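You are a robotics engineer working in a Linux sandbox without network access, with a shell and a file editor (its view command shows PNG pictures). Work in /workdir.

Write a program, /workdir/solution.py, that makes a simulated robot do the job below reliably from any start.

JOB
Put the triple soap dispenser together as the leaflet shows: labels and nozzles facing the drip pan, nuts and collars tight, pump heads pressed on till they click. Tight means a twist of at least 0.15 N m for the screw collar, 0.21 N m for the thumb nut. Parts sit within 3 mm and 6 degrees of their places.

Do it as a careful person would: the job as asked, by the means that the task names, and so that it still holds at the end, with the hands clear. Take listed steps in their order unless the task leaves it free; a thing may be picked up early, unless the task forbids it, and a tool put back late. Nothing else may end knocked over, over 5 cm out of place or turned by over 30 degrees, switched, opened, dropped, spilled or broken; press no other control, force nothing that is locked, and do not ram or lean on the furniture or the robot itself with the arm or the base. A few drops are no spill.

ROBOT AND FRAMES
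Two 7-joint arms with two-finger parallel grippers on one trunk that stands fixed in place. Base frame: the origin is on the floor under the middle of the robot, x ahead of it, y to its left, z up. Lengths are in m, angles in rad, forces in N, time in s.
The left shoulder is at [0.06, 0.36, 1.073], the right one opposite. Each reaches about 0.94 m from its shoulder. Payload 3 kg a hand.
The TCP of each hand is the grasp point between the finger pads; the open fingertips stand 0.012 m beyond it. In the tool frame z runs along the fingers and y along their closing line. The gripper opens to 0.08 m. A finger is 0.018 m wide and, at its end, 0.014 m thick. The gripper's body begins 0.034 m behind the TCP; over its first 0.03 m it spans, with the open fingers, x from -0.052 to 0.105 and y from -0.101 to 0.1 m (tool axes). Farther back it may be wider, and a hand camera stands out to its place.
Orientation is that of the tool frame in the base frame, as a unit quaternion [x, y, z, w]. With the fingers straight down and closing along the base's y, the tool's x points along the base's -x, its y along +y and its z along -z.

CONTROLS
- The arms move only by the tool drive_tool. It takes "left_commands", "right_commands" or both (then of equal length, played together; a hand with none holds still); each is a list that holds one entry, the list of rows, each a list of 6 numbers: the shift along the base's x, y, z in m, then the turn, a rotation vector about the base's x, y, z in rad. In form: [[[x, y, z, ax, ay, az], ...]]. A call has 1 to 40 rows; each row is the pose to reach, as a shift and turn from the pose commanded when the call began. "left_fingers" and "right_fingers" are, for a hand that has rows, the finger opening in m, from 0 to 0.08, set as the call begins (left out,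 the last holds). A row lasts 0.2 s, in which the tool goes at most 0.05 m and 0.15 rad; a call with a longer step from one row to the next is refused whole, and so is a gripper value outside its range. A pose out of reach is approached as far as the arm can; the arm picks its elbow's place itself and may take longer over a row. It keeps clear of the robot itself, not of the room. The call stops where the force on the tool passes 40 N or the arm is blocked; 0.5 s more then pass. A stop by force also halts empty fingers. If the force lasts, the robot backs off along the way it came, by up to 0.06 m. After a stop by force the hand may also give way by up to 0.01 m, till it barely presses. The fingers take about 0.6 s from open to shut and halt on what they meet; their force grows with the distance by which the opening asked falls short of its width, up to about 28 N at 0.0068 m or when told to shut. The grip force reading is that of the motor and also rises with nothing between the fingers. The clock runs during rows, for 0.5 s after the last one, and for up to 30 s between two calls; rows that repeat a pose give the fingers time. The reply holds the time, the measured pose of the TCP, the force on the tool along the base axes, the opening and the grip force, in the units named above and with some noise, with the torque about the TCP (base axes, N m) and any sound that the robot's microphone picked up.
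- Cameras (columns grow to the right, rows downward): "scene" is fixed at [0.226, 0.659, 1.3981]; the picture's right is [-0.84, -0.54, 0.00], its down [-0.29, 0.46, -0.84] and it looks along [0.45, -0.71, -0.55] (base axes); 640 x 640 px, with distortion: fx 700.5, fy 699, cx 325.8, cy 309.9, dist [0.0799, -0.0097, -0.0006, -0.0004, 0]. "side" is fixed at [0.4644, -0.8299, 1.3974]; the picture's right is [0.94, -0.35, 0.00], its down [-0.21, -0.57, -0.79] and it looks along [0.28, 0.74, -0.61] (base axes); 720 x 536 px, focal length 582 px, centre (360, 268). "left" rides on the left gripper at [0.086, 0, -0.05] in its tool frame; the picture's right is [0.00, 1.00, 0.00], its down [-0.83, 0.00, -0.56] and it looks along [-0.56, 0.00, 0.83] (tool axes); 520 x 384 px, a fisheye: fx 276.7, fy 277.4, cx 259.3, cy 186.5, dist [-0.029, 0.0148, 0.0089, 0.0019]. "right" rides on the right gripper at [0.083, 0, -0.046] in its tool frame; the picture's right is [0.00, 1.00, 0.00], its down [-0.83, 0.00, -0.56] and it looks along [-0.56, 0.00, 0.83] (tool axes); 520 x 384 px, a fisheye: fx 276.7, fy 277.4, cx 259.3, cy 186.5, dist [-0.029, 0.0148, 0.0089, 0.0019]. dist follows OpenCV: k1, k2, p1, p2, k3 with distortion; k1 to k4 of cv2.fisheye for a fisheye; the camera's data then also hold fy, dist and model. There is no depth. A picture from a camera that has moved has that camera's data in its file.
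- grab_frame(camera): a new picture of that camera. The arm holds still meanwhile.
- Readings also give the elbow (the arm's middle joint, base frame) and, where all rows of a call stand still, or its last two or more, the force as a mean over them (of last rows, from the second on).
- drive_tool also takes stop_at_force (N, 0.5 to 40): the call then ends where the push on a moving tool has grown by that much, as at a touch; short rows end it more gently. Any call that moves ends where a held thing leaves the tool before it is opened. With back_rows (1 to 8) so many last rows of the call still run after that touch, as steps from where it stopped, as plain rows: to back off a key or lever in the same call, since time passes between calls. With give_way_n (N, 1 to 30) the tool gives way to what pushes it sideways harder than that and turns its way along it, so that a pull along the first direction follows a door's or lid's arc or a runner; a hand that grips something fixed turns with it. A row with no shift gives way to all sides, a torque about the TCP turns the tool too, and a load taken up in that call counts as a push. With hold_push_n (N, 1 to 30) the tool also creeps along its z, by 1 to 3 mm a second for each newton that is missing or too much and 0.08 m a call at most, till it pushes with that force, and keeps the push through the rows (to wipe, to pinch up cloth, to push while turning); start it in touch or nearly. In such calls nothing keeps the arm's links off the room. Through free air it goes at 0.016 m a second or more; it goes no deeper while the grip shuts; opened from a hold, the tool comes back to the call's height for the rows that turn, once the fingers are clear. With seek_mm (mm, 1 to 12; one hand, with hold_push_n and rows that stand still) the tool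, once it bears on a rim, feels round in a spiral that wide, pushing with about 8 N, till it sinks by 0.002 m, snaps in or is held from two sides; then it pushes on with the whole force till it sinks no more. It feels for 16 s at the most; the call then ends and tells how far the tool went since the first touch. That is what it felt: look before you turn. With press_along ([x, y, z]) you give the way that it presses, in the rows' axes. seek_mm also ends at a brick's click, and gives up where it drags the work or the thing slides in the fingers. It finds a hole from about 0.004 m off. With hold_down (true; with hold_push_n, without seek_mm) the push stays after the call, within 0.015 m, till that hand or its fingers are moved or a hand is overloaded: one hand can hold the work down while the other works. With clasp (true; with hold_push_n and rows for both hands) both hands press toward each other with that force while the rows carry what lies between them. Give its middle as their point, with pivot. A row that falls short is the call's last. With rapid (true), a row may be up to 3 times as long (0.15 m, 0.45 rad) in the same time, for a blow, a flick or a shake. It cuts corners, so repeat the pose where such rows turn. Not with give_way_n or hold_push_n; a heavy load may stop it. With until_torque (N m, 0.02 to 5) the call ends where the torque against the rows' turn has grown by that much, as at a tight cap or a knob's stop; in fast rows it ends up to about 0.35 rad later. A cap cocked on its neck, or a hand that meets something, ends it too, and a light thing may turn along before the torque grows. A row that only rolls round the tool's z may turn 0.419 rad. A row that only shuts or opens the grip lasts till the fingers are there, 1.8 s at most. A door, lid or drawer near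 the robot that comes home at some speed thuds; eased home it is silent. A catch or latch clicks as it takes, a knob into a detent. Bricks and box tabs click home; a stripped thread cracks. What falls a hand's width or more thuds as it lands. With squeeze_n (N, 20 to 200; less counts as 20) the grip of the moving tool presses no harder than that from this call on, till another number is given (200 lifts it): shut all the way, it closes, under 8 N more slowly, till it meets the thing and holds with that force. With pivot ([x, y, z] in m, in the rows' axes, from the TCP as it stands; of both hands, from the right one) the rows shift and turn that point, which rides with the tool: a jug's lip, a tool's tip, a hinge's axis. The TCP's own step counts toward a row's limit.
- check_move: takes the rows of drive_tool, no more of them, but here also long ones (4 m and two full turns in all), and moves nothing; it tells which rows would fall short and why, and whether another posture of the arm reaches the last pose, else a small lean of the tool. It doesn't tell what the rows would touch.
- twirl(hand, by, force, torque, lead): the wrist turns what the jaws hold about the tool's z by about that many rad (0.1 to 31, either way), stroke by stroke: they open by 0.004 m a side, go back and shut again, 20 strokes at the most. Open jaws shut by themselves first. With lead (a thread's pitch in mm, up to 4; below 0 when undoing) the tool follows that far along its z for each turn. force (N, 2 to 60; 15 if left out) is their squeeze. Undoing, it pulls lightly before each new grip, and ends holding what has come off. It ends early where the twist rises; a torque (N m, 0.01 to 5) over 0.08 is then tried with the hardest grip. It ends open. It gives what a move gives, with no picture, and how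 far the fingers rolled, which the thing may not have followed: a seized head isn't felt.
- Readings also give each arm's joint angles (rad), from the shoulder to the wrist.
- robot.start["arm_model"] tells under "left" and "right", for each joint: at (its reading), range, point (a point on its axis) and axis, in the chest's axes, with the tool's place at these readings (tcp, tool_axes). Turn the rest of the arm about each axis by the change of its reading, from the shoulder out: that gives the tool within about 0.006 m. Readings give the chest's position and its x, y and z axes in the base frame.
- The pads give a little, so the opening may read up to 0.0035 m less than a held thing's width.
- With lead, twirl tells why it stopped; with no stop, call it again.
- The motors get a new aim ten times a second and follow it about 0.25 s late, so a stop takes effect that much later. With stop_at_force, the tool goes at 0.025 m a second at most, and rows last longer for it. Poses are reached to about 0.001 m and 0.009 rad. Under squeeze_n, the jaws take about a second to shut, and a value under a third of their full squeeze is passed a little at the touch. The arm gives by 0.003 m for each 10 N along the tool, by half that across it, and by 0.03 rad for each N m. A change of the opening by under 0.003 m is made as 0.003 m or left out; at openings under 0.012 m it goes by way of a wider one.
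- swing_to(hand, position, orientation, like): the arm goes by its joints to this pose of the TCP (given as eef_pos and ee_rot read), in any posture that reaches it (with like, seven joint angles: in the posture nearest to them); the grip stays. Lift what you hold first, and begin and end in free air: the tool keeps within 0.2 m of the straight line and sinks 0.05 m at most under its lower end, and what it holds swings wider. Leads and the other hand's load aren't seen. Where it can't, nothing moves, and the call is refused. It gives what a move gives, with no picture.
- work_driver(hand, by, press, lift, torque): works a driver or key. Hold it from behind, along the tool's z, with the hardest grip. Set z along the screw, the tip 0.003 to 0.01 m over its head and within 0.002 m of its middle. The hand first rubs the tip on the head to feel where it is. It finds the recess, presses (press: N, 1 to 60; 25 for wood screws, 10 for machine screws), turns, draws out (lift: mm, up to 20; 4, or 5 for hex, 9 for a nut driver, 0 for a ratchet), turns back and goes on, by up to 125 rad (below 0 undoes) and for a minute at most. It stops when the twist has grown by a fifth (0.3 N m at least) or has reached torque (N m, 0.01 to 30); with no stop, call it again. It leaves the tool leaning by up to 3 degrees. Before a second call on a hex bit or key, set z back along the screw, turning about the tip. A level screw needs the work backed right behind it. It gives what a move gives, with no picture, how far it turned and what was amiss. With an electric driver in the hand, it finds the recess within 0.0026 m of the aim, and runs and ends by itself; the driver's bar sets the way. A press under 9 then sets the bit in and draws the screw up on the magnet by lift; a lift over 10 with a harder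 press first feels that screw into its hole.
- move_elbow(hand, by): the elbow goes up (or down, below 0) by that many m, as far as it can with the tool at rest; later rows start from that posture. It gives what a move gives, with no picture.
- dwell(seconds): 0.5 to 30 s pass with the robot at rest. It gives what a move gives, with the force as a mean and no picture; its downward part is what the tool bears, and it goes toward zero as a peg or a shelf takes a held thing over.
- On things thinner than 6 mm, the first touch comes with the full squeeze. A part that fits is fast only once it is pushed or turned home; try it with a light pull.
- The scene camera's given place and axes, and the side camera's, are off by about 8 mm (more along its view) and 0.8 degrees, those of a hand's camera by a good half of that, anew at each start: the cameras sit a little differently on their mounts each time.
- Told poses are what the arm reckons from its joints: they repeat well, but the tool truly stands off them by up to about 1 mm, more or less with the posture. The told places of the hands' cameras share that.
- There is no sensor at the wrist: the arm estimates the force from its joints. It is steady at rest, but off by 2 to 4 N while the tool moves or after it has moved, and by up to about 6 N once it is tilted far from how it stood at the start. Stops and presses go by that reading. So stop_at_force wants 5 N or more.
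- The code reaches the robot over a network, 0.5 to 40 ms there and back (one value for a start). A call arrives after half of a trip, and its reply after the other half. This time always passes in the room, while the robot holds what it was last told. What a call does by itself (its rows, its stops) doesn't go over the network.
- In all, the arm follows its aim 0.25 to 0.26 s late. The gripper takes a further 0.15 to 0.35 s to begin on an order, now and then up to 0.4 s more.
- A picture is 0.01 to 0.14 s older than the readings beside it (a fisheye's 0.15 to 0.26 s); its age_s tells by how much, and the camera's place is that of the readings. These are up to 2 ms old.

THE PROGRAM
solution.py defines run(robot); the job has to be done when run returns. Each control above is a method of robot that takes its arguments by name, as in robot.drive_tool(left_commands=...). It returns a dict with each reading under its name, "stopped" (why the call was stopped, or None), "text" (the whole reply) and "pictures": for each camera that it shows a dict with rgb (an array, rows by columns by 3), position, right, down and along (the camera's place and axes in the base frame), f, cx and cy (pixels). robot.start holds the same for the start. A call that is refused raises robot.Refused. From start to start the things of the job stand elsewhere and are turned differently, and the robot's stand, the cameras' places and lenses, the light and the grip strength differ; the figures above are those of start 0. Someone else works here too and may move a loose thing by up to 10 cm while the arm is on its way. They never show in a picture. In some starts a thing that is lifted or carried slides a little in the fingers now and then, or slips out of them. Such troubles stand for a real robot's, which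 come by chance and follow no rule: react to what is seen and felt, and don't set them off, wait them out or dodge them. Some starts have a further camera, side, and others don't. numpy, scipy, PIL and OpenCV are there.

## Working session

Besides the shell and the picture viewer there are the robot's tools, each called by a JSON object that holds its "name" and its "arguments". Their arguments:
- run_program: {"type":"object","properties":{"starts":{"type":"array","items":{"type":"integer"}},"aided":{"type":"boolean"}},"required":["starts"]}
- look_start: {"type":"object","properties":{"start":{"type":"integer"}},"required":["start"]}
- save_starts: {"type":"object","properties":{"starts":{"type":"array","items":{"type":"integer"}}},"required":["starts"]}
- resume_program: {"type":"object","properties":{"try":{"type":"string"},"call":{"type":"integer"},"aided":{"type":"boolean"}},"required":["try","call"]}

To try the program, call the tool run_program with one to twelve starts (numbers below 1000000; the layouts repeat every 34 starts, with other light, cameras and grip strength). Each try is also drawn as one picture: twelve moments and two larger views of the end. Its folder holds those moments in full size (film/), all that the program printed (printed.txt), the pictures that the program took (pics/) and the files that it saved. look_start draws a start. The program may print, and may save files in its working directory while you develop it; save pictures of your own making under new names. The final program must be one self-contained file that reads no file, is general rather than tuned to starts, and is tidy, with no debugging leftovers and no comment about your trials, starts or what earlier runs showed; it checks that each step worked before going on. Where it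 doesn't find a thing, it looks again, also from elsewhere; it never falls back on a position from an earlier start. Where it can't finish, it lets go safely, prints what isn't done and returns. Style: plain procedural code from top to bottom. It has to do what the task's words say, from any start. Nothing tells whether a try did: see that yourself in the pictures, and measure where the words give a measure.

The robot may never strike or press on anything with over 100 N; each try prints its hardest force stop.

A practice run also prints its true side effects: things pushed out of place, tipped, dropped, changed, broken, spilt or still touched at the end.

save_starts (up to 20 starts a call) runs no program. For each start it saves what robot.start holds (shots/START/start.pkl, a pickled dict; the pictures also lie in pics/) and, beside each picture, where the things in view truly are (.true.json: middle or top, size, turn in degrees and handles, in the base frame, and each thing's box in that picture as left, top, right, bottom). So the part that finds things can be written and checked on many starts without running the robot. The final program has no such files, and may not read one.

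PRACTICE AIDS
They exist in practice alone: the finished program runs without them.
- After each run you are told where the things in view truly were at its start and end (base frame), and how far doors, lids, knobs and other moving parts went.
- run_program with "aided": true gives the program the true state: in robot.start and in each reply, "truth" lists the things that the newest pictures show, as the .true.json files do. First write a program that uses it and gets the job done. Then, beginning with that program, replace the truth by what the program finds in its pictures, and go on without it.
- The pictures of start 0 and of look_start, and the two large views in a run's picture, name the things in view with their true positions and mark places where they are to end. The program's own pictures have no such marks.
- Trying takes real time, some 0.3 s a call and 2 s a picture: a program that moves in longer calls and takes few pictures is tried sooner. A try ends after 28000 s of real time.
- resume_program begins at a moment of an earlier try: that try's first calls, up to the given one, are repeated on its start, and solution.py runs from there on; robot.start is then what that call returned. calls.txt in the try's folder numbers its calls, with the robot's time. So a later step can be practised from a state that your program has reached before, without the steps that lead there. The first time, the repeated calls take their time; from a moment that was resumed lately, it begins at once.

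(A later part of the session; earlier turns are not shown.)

```bash
cd /workdir && cat src/f_plan.py
```

```text
# ---------------------------------------------------------------- keeping clear

HAND_SKIN = surface_points(HAND_SOLIDS, 0.008)
WRIST_SKIN = 0.06 * unit(surface_points(np.array([box(1, 1, 1)]), 0.5))
NEAR = 0.02


@functools.cache
def finger_skin(width):
    return surface_points(finger_solids(width), 0.004)


def room_around(points, things):
    """The distance of each point from the nearest thing, up to NEAR."""
    room = np.full(len(points), NEAR)
    low, high = points.min(0) - NEAR, points.max(0) + NEAR
    for thing in things:
        solids, place = SHAPES[thing['kind']]['solids'], thing['pose']
        centres, halves = apply(place, solids[:, :3]), solids[:, 3:6] @ abs(place[:3, :3].T)
        near = ((centres + halves > low) & (centres - halves < high)).all(1)
        for solid, centre, half in zip(solids[near], centres[near], halves[near]):
            close = np.flatnonzero(abs(points[:, 2] - centre[2]) < half[2] + NEAR)
            close = close[(abs(points[close, :2] - centre[:2]) < half[:2] + NEAR).all(1)]
            if len(close):
                local = (points[close] - place[:3, 3]) @ place[:3, :3]
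                room[close] = np.minimum(room[close], distance_to(solid[None], local))
    return room


def tightness(hand, tool, width, things, load=None):
    """From 0, where the hand and its load have plenty of room, to 1 and more, where they would touch something."""
    fingers = apply(tool, finger_skin(round(width, 3)))
    body = np.vstack([apply(tool, HAND_SKIN), wrist_point(hand, tool) + WRIST_SKIN])
    room = room_around(np.vstack([fingers, body] + ([] if load is None else [apply(tool, load)])), things)
    fingers, body, carried = np.split(room, [len(fingers), len(fingers) + len(body)])
    return max(0, (0.006 - fingers.min()) / 0.005, (0.016 - body.min()) / 0.014, (0.006 - carried.min(initial=1)) / 0.005)


def is_clear(hand, poses, width, things, load=None, limit=1.0):
    return all(tightness(hand, tool, width, things, load) < limit for tool in poses)


def along_line(tool, shift):
    count = int(np.ceil(np.linalg.norm(shift) / 0.012))
    return [shifted(tool, shift * (i + 1) / count) for i in range(count)]


def way_out(hand, tool, width, things, load=None, length=0.06):
    """A pose with free air above it to which the hand can draw back from this one, or None."""
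    back = -tool[:3, 2]
    directions = [UP] if back[2] > 0.999 else [back, UP, unit(UP + back)] if load is None else [UP, unit(UP + back), back]
    for shift in [length * direction for direction in directions] + [0.09 * back]:
        poses = along_line(tool, shift)
        if in_reach(hand, poses[-1]) and is_clear(hand, poses + along_line(poses[-1], 0.07 * UP), width, things, load):
            return poses[-1]
    return None


def drawn_in(hand, tool):
    """The pose, moved toward the shoulder as far as the arm needs."""
    for _ in range(60):
        if stretch(hand, tool) < LONGEST_STRETCH - 0.008:
            break
        tool = shifted(tool, 0.004 * unit((SHOULDER[hand] - tool[:3, 3]) * (1, 1, 0)))
    return tool


def raised(hand, tool, height):
    return drawn_in(hand, shifted(tool, (height - tool[2, 3]) * UP)) if height > tool[2, 3] else tool


def route(hand, start, end, width, things, load=None):
    """The corners of a way from start to end that passes over everything with room to spare.

    A hand that leans far at either end comes upright on the way, which keeps the wrist from flipping."""
    stops = [start, end]
    if max(start[2, 2], end[2, 2]) > -0.87:
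        straight = between(hand, start, end, 0.03)
        halfway = straight[len(straight) // 2]
        stops.insert(1, drawn_in(hand, pose(halfway[:3, 3], swing(halfway[:3, 2], -UP) @ halfway[:3, :3])))
    height = min(start[2, 3], end[2, 3]) if load is not None else TABLE_HEIGHT + 0.18
    while height < 1.2:
        corners = [raised(hand, tool, height) for tool in stops]
        poses = [tool for leg in zip(corners, corners[1:]) for tool in between(hand, *leg, 0.012, 0.07)]
        if is_clear(hand, corners[:1] + poses, width, things, load, 0.01):
            break
        height += 0.02
    return [raised(hand, tool, height + 0.015) for tool in stops] + [end]


# ---------------------------------------------------------------- ways to grip

ROUND = ('nut', 'collar', 'pump')


def grips_at(point, width, yaws, leans, cost=0.0, backs=(0,), spare=0.014):
    """Grips on a part in its own frame; the fingers lean about the line along which they close."""
    return [dict(tool=pose(point, downward(*np.radians([yaw, lean]))) @ pose((0, 0, -back)), width=width,
                 open=min(0.08, max(0.018, width + spare)), release=max(0.013, width + 0.008), cost=cost + 40 * back)
            for yaw in yaws for lean in leans for back in backs]


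def make_grips():
    around, both = range(0, 360, 15), (0, 12, -12, 24, -24, 35, -35)
    steep = (45, -45, 57, -57)
    grips = {
        'flask': grips_at((0, 0, 0.1085), 0.0255, around, both)
        + grips_at((0, 0, 0.1075), 0.0255, around, steep + (80, -80), 0.3, (0, 0.005))
        + grips_at((0, 0, 0.082), 0.048, range(0, 360, 90), steep, backs=(0.008, 0.014))
        + [grip for z in (0.02, 0.045, 0.07)
           for grip in grips_at((0, 0, z), 0.048, range(0, 360, 90), (90, -90, 110, -110), 6 * abs(z - 0.045), (0.008,))],
        'pump': grips_at((0, 0, 0.0165), 0.0135, around, both + steep, backs=(0, 0.004)),
        'collar': grips_at((0, 0, 0.015), 0.0353, around, both + steep, backs=(0, 0.003)),
        'nut': grips_at((0, 0, 0.015), 0.0273, around, both + steep, backs=(0, 0.003)),
        'head': grips_at((0, 0, 0.015), 0.0233, [a + b for a in (0, 180) for b in (0, 15, -15, 28, -28)], both + steep, backs=(0, 0.003, 0.007, 0.01))
        + [grip for y in (0, 0.004, -0.004)
           for grip in grips_at((-0.02, y, 0.015), 0.0628, (90, 270), both + steep + (18, -18, 30, -30), 0.1 + 100 * abs(y), (0, 0.003, 0.006))]
        + [grip for x in (-0.026, -0.04) for grip in grips_at((x, 0, 0.019), 0.0084, (0, 180), both + steep, 0.4, (0, 0.005))],
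        'grate': grips_at((0, 0, 0.028), 0.0052, (90, 270), both),
        'pan': [grip for x in (-0.0235, 0.0235) for y in (0, 0.025, -0.025)
                for grip in grips_at((x, y, 0.019), 0.0023, (90, 270), both[:5], 8 * abs(y), spare=0.02)],
        'bar': [grip for y in (0, 0.035, -0.035) for grip in grips_at((0, y, 0.006), 0.0438, (90, 270), both, 3 * abs(y), (0, 0.007))]
        + [{**grip, 'in holes': True} for y in (0.035, -0.035)
           for grip in grips_at((0, y, 0.008), 0.0406, (0, 180), (0, 12, -12, -18, -23, -26), 0.3, spare=0.0154)]}
    for kind in ('collar', 'nut', 'head'):
        grips[kind] += [dict(grip, open=grip['width'] + 0.006, release=grip['width'] + 0.006, cost=grip['cost'] + 0.4) for grip in grips[kind]]
    for kind in ('flask', 'pump', 'collar', 'nut', 'head', 'grate'):
        grips[kind] = [grip for grip in grips[kind] if distance_to(
            SHAPES[kind]['solids'], apply(grip['tool'], np.vstack([finger_skin(grip['release']), HAND_SKIN[HAND_SKIN[:, 2] > -0.05]]))).min() > 0.001]
    return grips


GRIPS = make_grips()


def strain(hand, tools):
    """How awkward poses are for the arm: the lean, and the nearness to its limits. Infinite out of reach."""
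    lean = np.arccos(np.clip(-tools[..., 2, 2], -1, 1))
    bend = wrist_bend(hand, tools)
    cost = (lean + 10 * np.maximum(0, stretch(hand, tools) - 0.685) + 0.3 * np.maximum(0, abs(wrist_roll(hand, tools)) - 2)
            + 3 * np.maximum(0, 0.4 - bend))
    return np.where(in_reach(hand, tools) & (lean < 1.05) & (bend > 0.2), cost, np.inf)


def plan_grip(hand, tool, grip, part, things, pull):
    """How to reach a grip and lift the part out with it, or None if something is in the way."""
    tight = tightness(hand, tool, grip['open'], things)
    if tight >= 1:
        return None
    lifted = shifted(tool, pull * UP)
    load = apply(np.linalg.inv(grip['tool']), SKIN[part['kind']])
    if not in_reach(hand, lifted) or not is_clear(hand, [tool] + along_line(tool, pull * UP), grip['width'], things):
        return None
    hover, out = way_out(hand, tool, grip['open'], things), way_out(hand, lifted, grip['width'], things, load, 0.024)
    return None if hover is None or out is None else dict(tool=tool, hover=hover, lifted=lifted, out=out, cost=0.5 * tight)


def free_height(part):
    """How far the part has to rise to come free of what is around it."""
    skin, things = apply(part['pose'], SKIN[part['kind']]), obstacles(part)
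    return next((height for height in np.arange(0.008, 0.13, 0.002) if room_around(skin + height * UP, things).min() > 0.0035), 0.13)


def grip_strains(kind, places):
    """The strain for each hand, each of the part's places and each grip; poses that have failed count extra."""
    tools = np.array(places)[:, None] @ np.array([grip['tool'] for grip in GRIPS[kind]])
    costs = np.array([strain(hand, tools) for hand in HANDS])
    for hand, failed in state['setbacks']:
        nearness = np.linalg.norm((tools - failed)[..., :3, :] * (1, 1, 1, 25), axis=(-2, -1))
        costs[HANDS.index(hand)] += 0.5 * np.maximum(0, 1 - nearness)
    return costs


def plan_transfer(part, goals, known, budget=3.0):
    """The best hand and grip for taking a part to one of the goals, or None. Known keeps the grips looked into so far."""
    things, grips = obstacles(part), GRIPS[part['kind']]
    costs = (grip_strains(part['kind'], [part['pose']]) + grip_strains(part['kind'], [goal['pose'] for goal in goals])
             + [grip['cost'] for grip in grips] + [[goal['cost']] for goal in goals])

    def look_into(hand, place, grip):
        tool = place @ grip['tool']
        key = hand, grip['open'], (tool.round(4) + 0).tobytes()
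        if key not in known:
            rise = known.setdefault(place[:3, 2:].round(4).tobytes(), [])
            rise[:] = rise or [free_height(dict(part, pose=place))]
            known[key] = plan_grip(hand, tool, grip, part, things, rise[0])
        return known[key]

    best = dict(cost=budget)
    for h, g, i in zip(*np.unravel_index(np.argsort(costs, axis=None), costs.shape)):
        hand, goal, grip, cost = HANDS[h], goals[g], grips[i], costs[h, g, i]
        if cost > best['cost'] - 0.1:
            break
        pick = (goal['spare'] or 'in holes' not in grip) and look_into(hand, part['pose'], grip)
        place = pick and cost + pick['cost'] < best['cost'] and look_into(hand, goal['pose'], dict(grip, open=grip['release']))
        if place and cost + pick['cost'] + place['cost'] < best['cost']:
            best = dict(cost=cost + pick['cost'] + place['cost'], part=part, hand=hand, grip=grip, goal=goal, pick=pick, place=place)
    return best if 'hand' in best else None


def spare_places(part):
    """Free places where the part can be set down, upright or as it lies, to be gripped anew."""
    kind, mat = part['kind'], state['mat']['pose']
    if kind == 'bar':
        return [mat @ pose((-0.163, -0.099, 0.01), turn(UP, np.radians(yaw))) for yaw in (-7, 173)]
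    rotations = [] if kind == 'pump' else [np.eye(3)]
    if part['pose'][2, 2] < 0.7:
        rotations.append(part['pose'][:3, :3])
    spots = [*itertools.product([-0.15], np.arange(-0.13, 0.34, 0.035)), *itertools.product((-0.07, 0.0), (0.22, 0.27, 0.32)),
             *itertools.product((-0.15, -0.08), (-0.46, 0.46))]
    things, places = scenery(part), []
    for rotation, (x, y), yaw in itertools.product(rotations, spots, range(0, 360, 180 if kind in ('pan', 'grate') else 45)):
        place = mat @ pose((x, y, 0), turn(UP, np.radians(yaw)) @ rotation) @ pose(-SHAPES[kind]['solids'][0, :3])
        skin = apply(place, SKIN[kind])
        ground = ground_height(skin)
        lift = (ground[0] - skin[:, 2].min()) * UP
        if np.ptp(ground) == 0 and room_around(skin[::3] + lift, things).min() > 0.008:
            places.append(shifted(place, lift))
    return places


def plan_detour(part, goals, known, budget):
    """The first of the transfers that take a part to one of the goals by way of spare places, or None."""
    kind = part['kind']
    places = [place for place in spare_places(part) if gap(place, part['pose'])[0] > 0.01 or gap(place, part['pose'])[1] > 0.5]
    if not places:
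        return None
    if part['pose'][2, 2] < 0.7:
        goals = goals + [dict(pose=place, spare=True, cost=1.2) for place in places if place[2, 2] > 0.7]
    last = grip_strains(kind, [goal['pose'] for goal in goals]) + [[goal['cost']] for goal in goals]
    least = (grip_strains(kind, places) + last.min(1, keepdims=True)).min((0, 2))
    stops = [dict(pose=place, spare=True, cost=cost + 0.3 * gap(place, goals[0]['pose'])[0]) for place, cost in zip(places, least)]
    best = None
    for _ in range(8):
        plan = plan_transfer(part, stops, known, best['cost'] if best else budget)
        if plan is None:
            break
        onward = plan_transfer(dict(part, pose=plan['goal']['pose']), goals, known, 4)
        plan['cost'] += (onward['cost'] if onward else 4) - plan['goal']['cost']
        plan['goal']['cost'] = np.inf
        if plan['cost'] < (best['cost'] if best else budget):
            best = plan
    return best


def plan_move(part, goals):
    """How to take the part to one of the goals, directly or by a detour. None if there is no way."""
    known = {}
    direct = plan_transfer(part, goals, known)
    detour = (direct is None or direct['cost'] > 1.5) and plan_detour(part, goals, known, direct['cost'] - 0.7 if direct else 8)
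    return dict(detour, cost=detour['cost'] + 0.7) if detour else direct


def plan_clearing(part):
    """How to take the nearest loose thing out of the way of a part that can't be gripped, or None."""
    def distance(other):
        return np.linalg.norm(middle(other) - middle(part))

    for other in sorted(known_parts(part), key=distance):
        if not other['mounted'] and other['kind'] not in ('pump', 'bar') and distance(other) < 0.13:
            places = [place for place in spare_places(other) if distance(dict(other, pose=place)) > 0.16]
            plan = places and plan_transfer(other, [dict(pose=place, spare=True, cost=gap(place, other['pose'])[0]) for place in places], {}, 4)
            if plan:
                return plan
    return None


def goals_at(kind, support, offset):
    """The poses, all equally right, in which a part sits at that offset from its support."""
    step = 15 if kind in ROUND else 360 if kind in ('flask', 'head') else 180
    level = state['base']['pose'][:3, :3]
    return [dict(pose=pose(support['pose'][:3, 3] + level @ offset, level @ turn(UP, np.radians(yaw))), spare=False, cost=0)
            for yaw in range(0, 360, step)]
```

```bash
cd /workdir && cat src/g_look.py src/z_main.py src/zz_dev.py
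```

```text
# ---------------------------------------------------------------- getting about and looking

PARKED = {hand: pose((0.45, 0.5 * SIDE[hand], 1.08), downward()) for hand in HANDS}

# Places of the hand for the first pictures, in the mat's x and y, and its height, yaw and lean.
SURVEY = {'left': [(-0.125, 0.03, 0.23, 0, 0), (-0.045, 0.1, 0.23, -1.57, 0), (-0.045, 0.38, 0.27, -1.57, 0),
                   (-0.005, 0.3, 0.27, -3.14, 0), (-0.125, 0.32, 0.27, 0, -0.2), (-0.065, 0.2, 0.27, 1.27, 0)],
          'right': [(-0.125, -0.03, 0.23, 0, 0), (-0.045, -0.1, 0.23, 1.57, 0), (-0.045, -0.35, 0.23, 1.57, 0),
                    (-0.005, -0.25, 0.25, 3.14, 0), (-0.125, -0.32, 0.25, 0, -0.2), (-0.065, -0.15, 0.25, -1.27, 0)]}


def look(hand):
    call('dwell', seconds=0.5)
    picture = state['robot'].grab_frame(camera=hand)['pictures'][hand]
    return make_view(hand, picture, tool_pose(hand), opening(hand))


def shift_world(change):
    for thing in (state['mat'], state['base'], *state['parts']):
        if thing['pose'] is not None:
            thing['pose'] = change @ thing['pose']


def use(hand):
    """Parks the other hand and takes on this arm's reckoning of where things are. Returns how that shifts them."""
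    other = state['hand']
    shift = state['bias'][hand] - state['bias'][other]
    if other != hand:
        travel(other, PARKED[other])
        shift_world(pose(shift))
        state['hand'] = hand
    return shift


def bump(hand, reason):
    """The mishap of meeting something unforeseen, after which the base and the parts nearby are looked for anew."""
    state['setbacks'].append((hand, tool_pose(hand)))
    state['base doubted'] = True
    for part in known_parts():
        if not part['mounted'] and part['kind'] != 'pump' and np.linalg.norm((middle(part) - tool_pose(hand)[:3, 3])[:2]) < 0.15:
            part['lost'] = True
    return Mishap(reason)


def check_arrival(hand, target):
    distance, angle = gap(tool_pose(hand), target)
    if distance > 0.005 or angle > 0.05:
        state['setbacks'].append((hand, target))
        state['tangled'] = True
        raise Mishap('the arm fell short')


def unwind(hand):
    """Swings the arm, high above the table, back to its parking place and its usual posture."""
    tool = tool_pose(hand)
    move(hand, raised(hand, tool, PARKED[hand][2, 3]), pose((0.5, tool[1, 3], PARKED[hand][2, 3]), tool[:3, :3]))
    call('swing_to', hand=hand, position=PARKED[hand][:3, 3].tolist(), orientation=[0, 1, 0, 0], like=[0, -0.5, 0, 2.4, 0, 1.2, 0])
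    forget_aim(hand)
    state['tangled'] = False


def travel(hand, target, fingers=None):
    """Takes the empty hand over everything to the target."""
    if hand == state['hand'] and (state['tangled'] or state['readings'][hand + '_joint angles'][5] < 0):
        unwind(hand)
    target = shifted(target, use(hand))
    width = max(opening(hand), fingers or 0)
    for corner in route(hand, tool_pose(hand), target, width, obstacles()):
        gently = {'stop_at_force': 10} if corner[2, 3] < min(state['aim'][hand][2, 3] - 0.005, TABLE_HEIGHT + 0.17) else {}
        stopped = move(hand, corner, fingers=fingers, **gently)
        if stopped:
            raise bump(hand, stopped)
    check_arrival(hand, target)


def viewpoints(point, things, toward=None):
    """Hand poses from which the camera has a clear sight of the point, the easiest first."""
    found = []
    for hand, yaw, height, ahead in itertools.product(HANDS, np.radians(range(0, 360, 30)), (0.11, 0.16, 0.21), (0, -0.06, 0.05)):
        rotation = downward(yaw)
        tool = drawn_in(hand, pose(point + height * UP + ahead * rotation[:, 0], rotation))
        sight = apply(tool, CAMERA) - point
        across, down = abs(sight @ rotation[:, 1]), np.arctan2(sight @ rotation[:, 0], sight[2])
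        if in_reach(hand, tool) and across < 0.1 and 0.15 < down < 0.85 and (toward is None or unit(sight) @ toward > 0.35):
            hidden = any(hidden_by(SHAPES[thing['kind']]['solids'], apply(np.linalg.inv(thing['pose']), point[None]),
                                   apply(np.linalg.inv(thing['pose']), point + sight))[0] for thing in things)
            found.append((strain(hand, tool) + 3 * np.linalg.norm(sight) + 5 * across + hidden + 0.3 * (hand != state['hand']), hand, tool, unit(sight)))
    return sorted(found, key=lambda entry: entry[0])


def look_around(point, part, count, toward=None):
    """Pictures of a place from different sides, all with one hand's camera."""
    choices, views, sights = viewpoints(point, scenery(part), toward), [], []
    while len(views) < count and choices:
        choices.sort(key=lambda entry: entry[0] + sum(2 * max(0, entry[3] @ sight - 0.6) / 0.4 for sight in sights))
        _, hand, tool, sight = choices.pop(0)
        if tightness(hand, tool, 0.08, obstacles()) == 0 and tool[2, 3] > TABLE_HEIGHT + 0.15:
            travel(hand, tool, fingers=0.08)
            views.append(look(hand))
            sights.append(sight)
            choices = [entry for entry in choices if entry[1] == hand]
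    return views


def survey(hand):
    """Pictures of this hand's side of the table."""
    views = []
    for x, y, z, yaw, lean in SURVEY[hand]:
        use(hand)
        target = drawn_in(hand, state['mat']['pose'] @ pose((x, y, z), downward(yaw, lean)))
        move(hand, raised(hand, tool_pose(hand), min(target[2, 3], TABLE_HEIGHT + 0.24)), target, fingers=0.08)
        views.append(look(hand))
    return views


def check_base(part=None):
    """Looks whether the base has slid and follows it with the parts on it. Returns pictures that show the part too."""
    point = apply(state['base']['pose'], np.array([-0.03, 0, 0.06]))
    views = look_around(point if part is None else 0.4 * point + 0.6 * middle(part), part, 3)
    base, others = dict(state['base']), [state['mat'], *known_parts()]
    share = refit(base, views, others, (0.004, 0.004, 0.0003, 0.0001, 0.0001, 0.02))
    if share < 0.4:
        share, base = max((share, base), find_base(views, 'base'), key=lambda entry: entry[0])
    change = base['pose'] @ np.linalg.inv(state['base']['pose'])
    note('base', share, 1000 * (base['pose'] - state['base']['pose'])[:3, 3], np.degrees(change[1, 0]), base['pose'][:3, 3])  # DEV
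    if share > 0.3:
        for thing in (state['base'], *[other for other in state['parts'] if other['mounted']]):
            thing['pose'] = change @ thing['pose']
    state['base doubted'] = False
    return views


def take_note(part, found, views, needed):
    note('found', part['name'], found['score'], against_truth(found))  # DEV
    if found['score'] > needed:
        part.update(pose=found['pose'], lost=False)
        if part['kind'] == 'flask':
            forget_label(part)
            read_label(part, views)


def find_in(views, parts, needed):
    """Looks in the pictures for lost parts, first where they were and then anywhere."""
    nearby = {}
    for part in parts:
        if part['pose'] is not None:
            trial, others = dict(part), scenery()
            chosen = best_views(trial, views, others)
            share = refit(trial, chosen, others, (0.004, 0.004, 0.004, 0.12, 0.12, 0.12))
            nearby[part['number']] = dict(trial, score=share * coloured_share(trial, chosen, others))
            take_note(part, nearby[part['number']], views, 0.5)
    for part in parts:
        if part['lost']:
            found = search(part, views, scenery())
            found = max(found, nearby.get(part['number'], found), key=lambda trial: trial['score'])
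            take_note(part, found, views, needed)
            if part['lost'] and found['score'] > 0.2:
                part['pose'] = found['pose']


def look_closely(part):
    """Looks for a lost part around the place where it last seemed to be, and for others that were lost there."""
    point = middle(part)
    views = look_around(np.r_[point[:2], np.clip(point[2], TABLE_HEIGHT + 0.06, TABLE_HEIGHT + 0.14)], part, 3)
    if views:
        find_in(views, [other for other in state['parts'] if other['lost'] and other['pose'] is not None
                        and np.linalg.norm(middle(other) - point) < 0.12], 0.33)


def locate(part):
    """Looks for a lost part, where it last was and then all over the table."""
    if part['pose'] is not None:
        look_closely(part)
    for hand in sorted(HANDS, key=lambda hand: hand != state['hand']):
        if part['lost']:
            hint = part['pose']
            find_in(survey(hand), [part], 0.42)
            if part['lost'] and part['pose'] is not None and (hint is None or gap(hint, part['pose'])[0] > 0.03):
                look_closely(part)
    part['missing'] = part['lost']


def look_for_label(flask):
    """Looks at the faces of the flask that have not been seen, until it is clear which has the label."""
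    for _ in range(2):
        unseen = [flask['pose'][:3, :3] @ turn(UP, face * np.pi / 2)[:, 0] for face in np.flatnonzero(flask['sureness'] == 0)]
        for inward in unseen:
            if not label_is_known(flask) and inward[2] < 0.5:
                read_label(flask, look_around(middle(flask) - 0.024 * inward, flask, 1, -inward))


def touch_down(hand):
    """Feels the height of the base or the mat, which pictures from above cannot tell, and sets the camera's mount by it."""
    use(hand)
    base, things = state['base']['pose'], obstacles()
    spots = ([base @ pose((-0.062, y, 2 * PLATE[5])) for y in np.arange(-0.12, 0.13, 0.02)]
             + [state['mat']['pose'] @ pose((x, y, 0)) for x in (-0.16, -0.06, 0.03) for y in np.arange(-0.35, 0.36, 0.025)])
    tools = [spot @ pose(FINGERTIP * UP, downward(yaw)) for spot in spots for yaw in np.radians(range(0, 360, 90))]
    tools.sort(key=lambda tool: strain(hand, tool) + 3 * gap(tool, base)[0])
    tool = next((tool for tool in tools if is_clear(hand, along_line(shifted(tool, 0.07 * UP), -0.063 * UP), 0, things, limit=0.2)), None)
    if tool is None:
        raise Mishap('there is no free spot to touch')
    travel(hand, shifted(tool, 0.07 * UP), fingers=0)
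    move(hand, shifted(tool, 0.024 * UP), step=0.02, stop_at_force=8)
    errors = [np.inf]
    for _ in range(4):
        if not move(hand, shifted(tool, -0.022 * UP), step=0.002, stop_at_force=6):
            break
        errors.append((tool_pose(hand) - tool)[2, 3])
        note('touch', hand, errors[-1], tool[:3, 3])  # DEV
        if abs(errors[-1] - errors[-2]) < 0.0008:
            state['mount'][hand][:3] -= errors[-1] * np.array([0, -0.559, 0.829])
            state['bias'][hand] += errors[-1] * UP
            shift_world(pose(errors[-1] * UP))
            move(hand, shifted(tool, 0.07 * UP), step=0.02)
            return True
        move(hand, shifted(tool_pose(hand), 0.004 * UP))
    raise bump(hand, 'the fingers did not touch down where they should')


def first_sight(hand):
    """A picture that shows the base, and the base as it is found there."""
    for y in (0.1, -0.1, 0.25):
        move(hand, pose((0.55, y * SIDE[hand], 1.08), downward()), fingers=0.08)
        view = look(hand)
        learn_mat_colour(view)
        share, base = find_base([view], 'base on mat')
        note('first', share, base['pose'][:3, 3])  # DEV
        if share > 0.3:
            return view, base
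    raise Mishap('the base is nowhere to be seen')


def get_bearings(hand):
    """Finds the base, calibrates this hand's camera and finds the parts on its side."""
    use(hand)
    view, base = first_sight(hand)
    if hand == HANDS[0]:
        state['mat']['pose'] = state['base']['pose'] = base['pose']
    views = [view] + survey(hand)
    state['mount'][hand] = calibrate_by_features(views)
    _, base = find_base(views[:3], 'base on mat')
    fit(base, views, [], (0.003, 0.003, 0.003, 0.001, 0.001, 0.01), (3, 2, 1.5), with_mount=True)
    place = pose(base['pose'][:3, 3], levelling(base['pose'][:3, :3])[0] @ base['pose'][:3, :3])
    note('calibrated', place[:3, 3], state['mount'][hand])  # DEV
    if hand != HANDS[0]:
        state['bias'][hand] = (place - state['mat']['pose'])[:3, 3]
    shift_world(place @ np.linalg.inv(state['mat']['pose']))
    if hand == HANDS[0]:
        for name, holders in HOLDERS.items():
            for part, holder in zip(parts_named(name), holders):
                part.update(pose=place @ pose(holder), lost=name != 'pump')
    find_in(views, [part for part in state['parts'] if part['lost'] and part['side'] == hand], 0.42)


# ---------------------------------------------------------------- the job

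def get_ready():
    move('right', PARKED['right'], fingers=0.08)
    for hand in HANDS:
        get_bearings(hand)
    for hand in HANDS[::-1]:
        persist(touch_down, hand)
    state['base doubted'] = True


def assemble():
    base = state['base']
    pan = install('pan', base, (-0.062, 0, 0.012))
    install('grate', pan, (0, 0, 0.004))
    persist(bring_bar_forward)
    flasks = [install(name, base, (0, y, 0.012)) for name, y in reversed(POCKETS.items())]
    install('bar', base, (0, 0, 0.104))
    for y in POSTS:
        install('nut', base, (0, y, 0.1175))
    pumps = [install('pump', flask, (0, 0, 0.116)) for flask in reversed(flasks)]
    for pump in reversed(pumps):
        install('collar', pump, (0, 0, -0.0065))
    for pump in pumps:
        install('head', pump, (0, 0, 0.024))


def stand_back():
    hand = state['hand']
    move(hand, raised(hand, tool_pose(hand), PARKED[hand][2, 3]), PARKED[hand])


def run(robot):
    names = [*POCKETS, 'bar', 'pan', *['collar'] * 3, *['pump'] * 3, 'grate', *['head'] * 3, *['nut'] * 2]
    parts = [dict(number=number, name=name, kind='flask' if name in POCKETS else name, side='left' if number < 8 else 'right',
                  pose=None, lost=True, missing=False, doubted=False, mounted=False, fast=False, done=False)
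             for number, name in enumerate(names)]
    state.update({'robot': robot, 'readings': dict(robot.start), 'aim': {}, 'free moves': {}, 'hand': 'left', 'retreat': None, 'carrying': None,
                  'mount': {hand: np.zeros(6) for hand in HANDS}, 'bias': {hand: np.zeros(3) for hand in HANDS},
                  'mat colour': {}, 'mat': dict(kind='mat', pose=None), 'base': dict(kind='base', pose=None),
                  'base doubted': False, 'tangled': False, 'parts': parts, 'setbacks': [], 'random': np.random.default_rng(0)})
    for hand in HANDS:
        forget_aim(hand)
    try:
        get_ready()
        assemble()
    except Mishap as mishap:
        print('Stopped because %s. Not in place: %s.' % (mishap, ', '.join(part['name'] for part in parts if not part['done'])))
    stand_back()


# ---- DEV
import time as _time, pickle as _pickle, traceback as _tb
_RESUME = None
def _resumed(): assemble(); stand_back()
_NAME = {'pan': 'drip pan', 'grate': 'drip grate', 'bar': 'lock bar', 'nut': 'thumb nut', 'pump': 'dip tube pump', 'collar': 'screw collar', 'head': 'pump head'}
_MID = {'flask': (0, 0, .058), 'pump': (0, 0, -.035), 'bar': (0, 0, .003), 'pan': (0, 0, .009), 'grate': (0, 0, .014), 'collar': (0, 0, .0085), 'head': (-.02, 0, .01), 'nut': (0, 0, .0085)}
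_D = {'n': 0, 'truth': [], 'views': []}
def _f(a):
    if isinstance(a, (float, np.floating)): return '%.4g' % a if abs(a) < .1 else '%.2f' % a
    if isinstance(a, np.ndarray) or isinstance(a, list) and a and isinstance(a[0], (float, int)):
        a = np.array(a, float).ravel(); return '[' + ' '.join(('%.4f' if abs(a).max() < .05 else '%.3f' if abs(a).max() <= 1.1 and len(a) != 3 else '%.1f' if abs(a).max() > 1.1 else '%.3f') % x for x in a) + ']'
    return str(a)
def note(*a):
    line = '%d t%.0f ' % (_D['n'], state['readings']['t']) + ' '.join(map(_f, a))
    with open('log.txt', 'a') as f: f.write(line + '\n')
    if a[0] == 'MISHAP' and a[1] != _D.get('last'): print(line[:80]); _D['last'] = a[1]
def against_truth(p):
    T = [t for t in _D['truth'] if t['name'] == _NAME.get(p['name'], p['name'] + ' flask')]
    if not T: return ''
    c = apply(p['pose'], np.array(_MID[p['kind']])); t = min(T, key=lambda t: np.linalg.norm(c - t['centre']))
    yaw = (np.degrees(np.arctan2(p['pose'][1, 0], p['pose'][0, 0])) - t['yaw'] - 90 + 180) % 360 - 180
    return 'TRUTH(err %s tilt %.0f/%d%s)' % (_f(1000 * (c - t['centre']) + 1e-9).replace('000', ''), np.degrees(np.arccos(min(1, p['pose'][2, 2]))), t['tilt'], '' if p['kind'] in ROUND else ' dyaw %.0f' % yaw)
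class _Spy:
    def __init__(s, r): s.r = r; s.start = r.start; s.Refused = r.Refused
    def __getattr__(s, k):
        def f(**kw):
            r = getattr(s.r, k)(**kw); _D['n'] += 1
            if r.get('truth'): _D['truth'] = r['truth']['things'] if isinstance(r['truth'], dict) else r['truth']
            if 'heard' in r.get('text', ''): note('HEARD', k, r['text'][r['text'].index('heard'):][:60].replace('\n', ' '))
            if r.get('stopped') and 'changed by as much' not in r['stopped']: note('STOP', k, r['stopped'])
            return r
        return f
_look = look
def look(hand):
    v = _look(hand)
    _D['views'].append(dict(n=_D['n'], view={k: v[k] for k in v if k not in ('rgb', 'smooth', 'field')}, truth=_D['truth'], state=_pickle.dumps({k: state[k] for k in state if k not in ('robot', 'readings')})))
    return v
_run = run
def run(robot):
    t0 = _time.time()
    try:
        if _RESUME:
            r = robot.dwell(seconds=0.5); n = min(_RESUME, key=lambda n: abs(_RESUME[n][0] - r['t'])); _D['n'] = n + 1
            state.update(_pickle.loads(_RESUME[n][1]), robot=_Spy(robot), readings=dict(r)); _resumed()
        else: _run(_Spy(robot))
    except Exception: print(_tb.format_exc()[-900:]); note('CRASH', _tb.format_exc())
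    _pickle.dump(_D['views'], open('views.pkl', 'wb'))
    print('seated', sum(p['done'] for p in state['parts']), 'calls', _D['n'], 'real %.0f' % (_time.time() - t0))
```

```bash
cd /workdir && cat src/h_act.py
```

```text
# ---------------------------------------------------------------- handling parts

# How far above its seat a part may stop and still be in it, and by what turns to try again if it isn't.
SEAT_PLAY = {'pan': 0.0022, 'grate': 0.0035, 'flask': 0.007, 'bar': 0.006, 'nut': 0.004, 'pump': 0.005, 'collar': 0.004, 'head': 0.004}
RETRY_TURN = {'pan': 0.01, 'grate': 0.008, 'flask': 0.035, 'bar': 0.005}
RETRIES = [(0, 0, 0), (0.002, 0, 1), (-0.002, 0, -1), (0, 0.0025, 1.5), (0, -0.0025, -1.5)]
# The twist to screw to, and the thread's pitch in mm.
THREADS = {'nut': (0.29, 1.25), 'collar': (0.22, 3)}
# How far a part goes down from its seat when it is made fast.
TRAVEL = {'nut': 0.007, 'collar': 0.006, 'head': 0.006}


def set_fingers(hand, width):
    move(hand, *[state['aim'][hand]] * 5, fingers=width)


def push(hand, rows, **options):
    """Pushes straight down with a set force and then takes the load off the arm. Returns the push's reply."""
    reply = call('drive_tool', **{hand + '_commands': [[[0.0] * 6] * rows]}, press_along=[0, 0, -1], **options)
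    for _ in range(5):
        force = np.array(state['readings'][hand + '_ft_force'])
        if np.linalg.norm(force) < 6:
            break
        call('drive_tool', **{hand + '_commands': [[[*map(float, force * (0.00015, 0.00015, 0.0003)), 0.0, 0.0, 0.0]]]})
    forget_aim(hand)
    return reply


def confirm(part, views, spread=0.003):
    """Refits a part in pictures from close by. Raises a mishap if it isn't where it was."""
    trial, others = dict(part), scenery(part)
    tilt = 0.08 if part['kind'] == 'head' else 0.005
    share = refit(trial, views, others, (spread, spread, 0.0005 if len(views) == 1 else spread, tilt, tilt, 0.04))
    colour = coloured_share(trial, views, others)
    note('confirm', part['name'], share, colour, 1000 * (middle(trial) - middle(part)), against_truth(trial))  # DEV
    if share < (0.2 if part['doubted'] else 0.3) or colour < 0.3:
        part.update(lost=True, doubted=True)
        raise Mishap('the %s is not where it was' % part['name'])
    part['pose'] = trial['pose']
    if part['kind'] == 'flask':
        read_label(part, views)
        if gap(trial['pose'], part['pose'])[1] > 0.1:
            raise Mishap('the label is on another side')


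def grip_pose(part, grip, planned):
    """The hand's pose for a grip on the part as it now lies; a round part's own turn doesn't count."""
    tool = part['pose'] @ grip['tool']
    return pose(tool[:3, 3], planned[:3, :3]) if part['kind'] in ROUND else tool


def reach_for(hand, part, grip, way):
    """Brings the open fingers around a part, looking at it on the way."""
    back = (way['hover'] - way['tool'])[:3, 3]
    use(hand)
    travel(hand, shifted(grip_pose(part, grip, way['tool']), back), fingers=grip['open'])
    confirm(part, [look(hand)])
    tool = grip_pose(part, grip, way['tool'])
    state['retreat'] = back
    move(hand, shifted(tool, 0.9 * back), step=0.02)
    if move(hand, tool, step=0.02, stop_at_force=8) and gap(tool_pose(hand), tool)[0] > 0.002:
        part['lost'] = True
        raise bump(hand, 'the fingers met something on their way to the %s' % part['name'])
    confirm(part, [look(hand)], 0.0015)
    tool = grip_pose(part, grip, tool)
    if gap(tool, tool_pose(hand))[0] > 0.0008:
        move(hand, tool, step=0.01, stop_at_force=8)


def take_hold(hand, part, grip):
    """Shuts the fingers on the part and returns its pose in the hand."""
    set_fingers(hand, 0)
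    note('gripped', part['name'], opening(hand), grip['width'], state['readings'][hand + '_grip_force'], state['readings'][hand + '_ft_force'])  # DEV
    if abs(opening(hand) - grip['width']) > 0.0035 or opening(hand) < 0.001:
        state['setbacks'].append((hand, tool_pose(hand)))
        set_fingers(hand, grip['open'])
        part['lost'] = True
        raise Mishap('the fingers did not close on the %s' % part['name'])
    error = np.linalg.inv(tool_pose(hand)) @ part['pose'] @ grip['tool']
    turned = Rotation.from_matrix(error[:3, :3]).as_rotvec()
    return nudged(np.eye(4), np.r_[error[:3, 3] * (1, 0, 1), turned * (0, 1, 1)]) @ np.linalg.inv(grip['tool'])


def check_hold(plan, stopped):
    """Raises a mishap if the part has left the fingers."""
    if opening(plan['hand']) < max(0.001, plan['grip']['width'] - 0.015) or 'left the tool' in (stopped or ''):
        plan['part'].update(pose=tool_pose(plan['hand']) @ plan['held'], lost=True)
        state['carrying'] = None
        raise Slip('the %s slipped out of the fingers' % plan['part']['name'])
    return stopped


def carry(plan, *targets, **options):
    """Moves the hand that holds a part; nothing but a wanted touch may stop it."""
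    stopped = check_hold(plan, move(plan['hand'], *targets, **options))
    if stopped and 'stop_at_force' not in options:
        raise bump(plan['hand'], stopped)
    return stopped


def refit_held(plan):
    """Looks whether the part has slid in the fingers."""
    view = look(plan['hand'])
    part = dict(plan['part'], pose=view['tool'] @ plan['held'])
    share = refit(part, [view], [], (0.0015, 0.0006, 0.003, 0.012, 0.04, 0.03), view['tool'])
    fitted = np.linalg.inv(view['tool']) @ part['pose']
    change = fitted @ np.linalg.inv(plan['held'])  # DEV
    note('held', part['name'], share, 1000 * change[:3, 3], np.degrees(Rotation.from_matrix(change[:3, :3]).as_rotvec()), against_truth(part), view['width'])  # DEV
    if share > 0.25:
        plan['held'] = fitted


def feel_into_seat(plan, place):
    """Feels around with the held part while it keeps sinking toward its seat; this may drag the base."""
    hand, kind = plan['hand'], plan['part']['kind']
    state['base doubted'] = True
    height = (tool_pose(hand) @ plan['held'] - place)[2, 3]
    for _ in range(4):
        check_hold(plan, push(hand, 3, hold_push_n=8, seek_mm=3 if kind == 'pan' else 4)['stopped'])
        miss = (tool_pose(hand) @ plan['held'] - place)[:3, 3]
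        note('sought', kind, 1000 * miss)  # DEV
        if miss[2] < SEAT_PLAY[kind] or miss[2] > height - 0.0015 or np.linalg.norm(miss[:2]) > 0.005:
            break
        height = miss[2]


def put_down(plan, place, way, snug):
    """Carries the held part to a place and lowers it until it bears. Tells whether it went all the way."""
    hand, part, kind = plan['hand'], plan['part'], plan['part']['kind']
    rise = (way['lifted'] - way['tool'])[2, 3] + 0.002

    def tool_at(height, aside=(0, 0), yaw=0):
        return shifted(turned_about(place, place[:3, 3], turn(UP, yaw)), (*aside, height)) @ np.linalg.inv(plan['held'])

    def miss():
        return (tool_pose(hand) @ plan['held'] - place)[:3, 3]

    above = shifted(tool_at(0), (way['out'] - way['tool'])[:3, 3])
    for corner in route(hand, tool_pose(hand), above, opening(hand), obstacles(part), apply(plan['held'], SKIN[kind])):
        carry(plan, corner, step=0.03)
    check_arrival(hand, above)
    found = None
    for *aside, turns in RETRIES if snug else RETRIES[:1]:
        refit_held(plan)
        aside, yaw = aside if found is None else found, turns * RETRY_TURN.get(kind, 0) * (found is None)
        carry(plan, tool_at(rise, aside, yaw), step=0.015, stop_at_force=8)
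        carry(plan, tool_at(-0.005, aside, yaw), step=0.004, stop_at_force=6)
        note('lowered', part['name'], 1000 * miss()[2], bool(state['readings']['stopped']), 1000 * np.array(aside))  # DEV
        if not snug:
            return miss()[2] < 0.012
        first = miss()[2]
        if first > SEAT_PLAY[kind]:
            feel_into_seat(plan, place)
        astray = np.linalg.norm(miss()[:2]) > 0.008
        if abs(miss()[2]) < SEAT_PLAY[kind] and not astray:
            if kind in ('pan', 'grate') and np.linalg.norm(miss()[:2]) > 0.0015:
                carry(plan, tool_at(miss()[2] + 0.0005), step=0.002, stop_at_force=6)
            return True
        tipped = tool_pose(hand)[:3, :3] @ tool_at(0)[:3, :3].T
        found = miss()[:2] - 0.0012 * unit(tipped[2, :2]) if first - miss()[2] > 0.002 and found is None else None
        carry(plan, shifted(tool_pose(hand), (rise - miss()[2]) * UP), step=0.01)
        if astray:
            break
        carry(plan, tool_at(rise + 0.004), step=0.01)
    return False


def let_go(plan, way):
    hand = plan['hand']
    set_fingers(hand, plan['grip']['release'])
    state['carrying'] = None
    move(hand, shifted(tool_pose(hand), (way['hover'] - way['tool'])[:3, 3]), step=0.015)


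def transfer(plan):
    """Carries out a planned transfer; a part that can't get to its goal is put back. Looks where it has ended."""
    hand, part, goal, way = plan['hand'], plan['part'], plan['goal'], plan['pick']
    note('PLAN', part['name'], hand, plan['cost'], 'spare' if goal['spare'] else 'seat', way['tool'][:3, 2:].T, plan['place']['tool'][:3, 2:].T, plan['grip']['width'])  # DEV
    place = shifted(goal['pose'], use(hand))
    reach_for(hand, part, plan['grip'], way)
    plan['held'] = take_hold(hand, part, plan['grip'])
    gripped, mounted = tool_pose(hand), part['mounted']
    part.update(mounted=False, fast=False)
    state.update(retreat=None, carrying=plan)
    try:
        carry(plan, *[shifted(gripped, (way[corner] - way['tool'])[:3, 3]) for corner in ('lifted', 'out')], step=0.015)
        if not put_down(plan, place, plan['place'], not goal['spare']):
            raise Mishap('the %s did not go into its seat' % part['name'])
        way, mounted = plan['place'], not goal['spare']
    except Slip:
        raise
    except Mishap as mishap:
        note('MISHAP', str(mishap))  # DEV
        state['setbacks'].append((hand, plan['place']['tool']))
        state['base doubted'] = True
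        place = part['pose']
        carry(plan, shifted(tool_pose(hand), 0.02 * UP), step=0.01, stop_at_force=15)
        put_down(plan, place, way, part['kind'] == 'pump')
    let_go(plan, way)
    part.update(pose=place, doubted=False, mounted=mounted)
    confirm(part, check_base(part) if mounted and state['base doubted'] else [look(hand)], 0.0015)


def recover(mishap):
    """Gets the hand empty and clear after a mishap; what it still holds is lowered until it bears."""
    note('MISHAP', str(mishap))  # DEV
    hand, plan = state['hand'], state['carrying']
    if plan:
        move(hand, shifted(tool_pose(hand), (TABLE_HEIGHT - tool_pose(hand)[2, 3]) * UP), step=0.01, stop_at_force=7)
        plan['part'].update(pose=tool_pose(hand) @ plan['held'], lost=True)
        let_go(plan, dict(tool=np.eye(4), hover=pose(0.06 * UP)))
    elif state['retreat'] is not None:
        move(hand, shifted(tool_pose(hand), state['retreat']), step=0.015)
    elif tool_pose(hand)[2, 3] < TABLE_HEIGHT + 0.22:
        move(hand, raised(hand, tool_pose(hand), tool_pose(hand)[2, 3] + 0.03), step=0.015)
    state['retreat'] = None


def persist(step, *arguments, tries=8):
    """Repeats a step until it gives a result, and recovers from mishaps on the way."""
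    trouble = None
    for _ in range(tries):
        try:
            if state['base doubted']:
                check_base()
            for part in state['parts']:
                if part['lost'] and not part['missing']:
                    locate(part)
            result = step(*arguments)
            if result:
                return result
        except Mishap as mishap:
            trouble = mishap
            recover(mishap)
    raise trouble or Mishap('it took too many tries')


def not_seen(name):
    """The mishap of needing a part that hasn't been found, after which it is looked for again."""
    for part in parts_named(name):
        part['missing'] = False
    return Mishap('the %s is nowhere to be seen' % name)


def sits_at(part, support, offset):
    """Whether the part is in its seat at that offset from the support, loose or made fast."""
    kind = part['kind']
    goal = min(goals_at(kind, support, offset), key=lambda goal: gap(part['pose'], goal['pose'])[1])
    error = np.linalg.inv(goal['pose']) @ part['pose']
    if part['fast']:
        return np.linalg.norm(error[:3, 3]) < 0.02
    upright = error[2, 2] > (0.96 if kind in (*ROUND, 'head') else 0.996)
    facing = kind in ROUND or abs(np.arctan2(error[1, 0], error[0, 0])) < 0.075
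    centred = np.linalg.norm(error[:2, 3]) < (0.0025 if kind == 'grate' else 0.004)
    return upright and facing and centred and -0.012 < error[2, 3] < SEAT_PLAY[kind]


def fill_seat(name, support, offset):
    """Takes the next step toward having a part of that name fast in its seat. Returns the part once it is."""
    parts = [part for part in parts_named(name) if not part['lost'] and not part['done']]
    for part in parts:
        if sits_at(part, support, offset):
            part['mounted'] = True
            if name in TRAVEL:
                make_fast(part, support, offset)
            part['done'] = True
            return part
    if not parts:
        raise not_seen(name)
    if name in POCKETS:
        look_for_label(parts[0])
    plans = [plan_move(part, goals_at(part['kind'], support, offset)) for part in parts if part['mounted'] or not any(p['mounted'] for p in parts)]
    plan = min(filter(None, plans), key=lambda plan: plan['cost'], default=None) or next(filter(None, map(plan_clearing, parts)), None)
    if plan is None:
        for part in parts:
            part['lost'] = True
        raise Mishap('there is no way to move the ' + name)
    transfer(plan)
    return None


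def install(name, support, offset):
    return persist(fill_seat, name, support, offset, tries=12)


def bring_bar_forward():
    """The bar lies behind the base, where the flasks would shut it in."""
    bar, = parts_named('bar')
    if bar['lost']:
        raise not_seen('bar')
    if apply(np.linalg.inv(state['base']['pose']), middle(bar))[0] < 0.02:
        return True
    plan = plan_transfer(bar, [dict(pose=place, spare=True, cost=0) for place in spare_places(bar)], {}, 5)
    if plan is None:
        raise Mishap('there is no way to move the bar')
    transfer(plan)
    return False


def from_above(part, grip):
    """The hand and the way for an upright grip on a seated part."""
    things, choices = obstacles(part), []
    for hand, yaw in itertools.product(HANDS, np.radians(range(0, 360, 30))):
        tool = pose(apply(part['pose'], grip['tool'][:3, 3]), downward(yaw))
        cost = strain(hand, tool) + 0.3 * (hand != state['hand']) + 0.05 * abs(wrist_roll(hand, tool))
        choices.append((cost + tightness(hand, tool, grip['open'], things), hand, tool))
    _, hand, tool = min(choices, key=lambda choice: choice[0])
    return hand, dict(tool=tool, hover=shifted(tool, 0.06 * UP))


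def tighten(part):
    """Screws a nut or a collar down. Tells whether it has become tight."""
    kind = part['kind']
    torque, lead = THREADS[kind]
    grip = dict(GRIPS[kind][0], tool=shifted(GRIPS[kind][0]['tool'], 0.0015 * UP))
    hand, way = from_above(part, grip)
    reach_for(hand, part, grip, way)
    start, sunk = state['aim'][hand], 0.0
    part['fast'] = state['base doubted'] = True
    for _ in range(6):
        reply = call('twirl', hand=hand, by=10, torque=torque, lead=lead)
        forget_aim(hand)
        sunk = min(TRAVEL[kind], sunk + reply['fingers rolled'] * lead / (2000 * np.pi))
        note('twirl', kind, (reply['stopped'] or '')[-16:], reply['fingers rolled'], 1000 * (tool_pose(hand) - start)[:3, 3])  # DEV
        if reply['stopped']:
            break
        move(hand, shifted(start, -sunk * UP), angle_step=0.4)
    move(hand, shifted(tool_pose(hand), 0.06 * UP), step=0.02)
    state['retreat'] = None
    return 'torque asked for' in (reply['stopped'] or '')


def heard_snap(reply):
    return 'snap' in reply['text'] or 'click' in reply['text']


def press_home(head):
    """Presses a pump head on its stem with closed fingers, harder if need be. Tells whether it has snapped on."""
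    hand, way = from_above(head, dict(tool=pose((0, 0, 0.02 + FINGERTIP)), open=0))
    tool = shifted(way['tool'], use(hand))
    travel(hand, shifted(tool, 0.03 * UP), fingers=0)
    move(hand, shifted(tool, -0.01 * UP), step=0.004, stop_at_force=6)
    snapped = any(heard_snap(push(hand, 12, hold_push_n=force)) for force in (24, 30))
    if not snapped:
        move(hand, shifted(tool, -0.022 * UP), step=0.002)
        snapped = heard_snap(state['readings'])
        push(hand, 3, hold_push_n=5)
    sunk = (tool - tool_pose(hand))[2, 3]
    note('press', snapped, 1000 * sunk)  # DEV
    move(hand, shifted(tool_pose(hand), 0.07 * UP), step=0.02)
    head['fast'] |= snapped or 0.005 < sunk < 0.009
    return head['fast']


def make_fast(part, support, offset):
    """Screws or presses a seated part home, and looks whether it has gone all the way down."""
    kind = part['kind']
    home = press_home(part) if kind == 'head' else tighten(part)
    part['pose'] = shifted(part['pose'], (support['pose'][2, 3] + offset[2] - TRAVEL[kind] * part['fast'] - part['pose'][2, 3]) * UP)
    confirm(part, check_base(part), 0.002)
    height = part['pose'][2, 3] - support['pose'][2, 3] - offset[2] + TRAVEL[kind]
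    note('home', kind, home, 1000 * height)  # DEV
    if not home or height > 0.0035:
        raise Mishap('the %s has not gone home' % kind)
```

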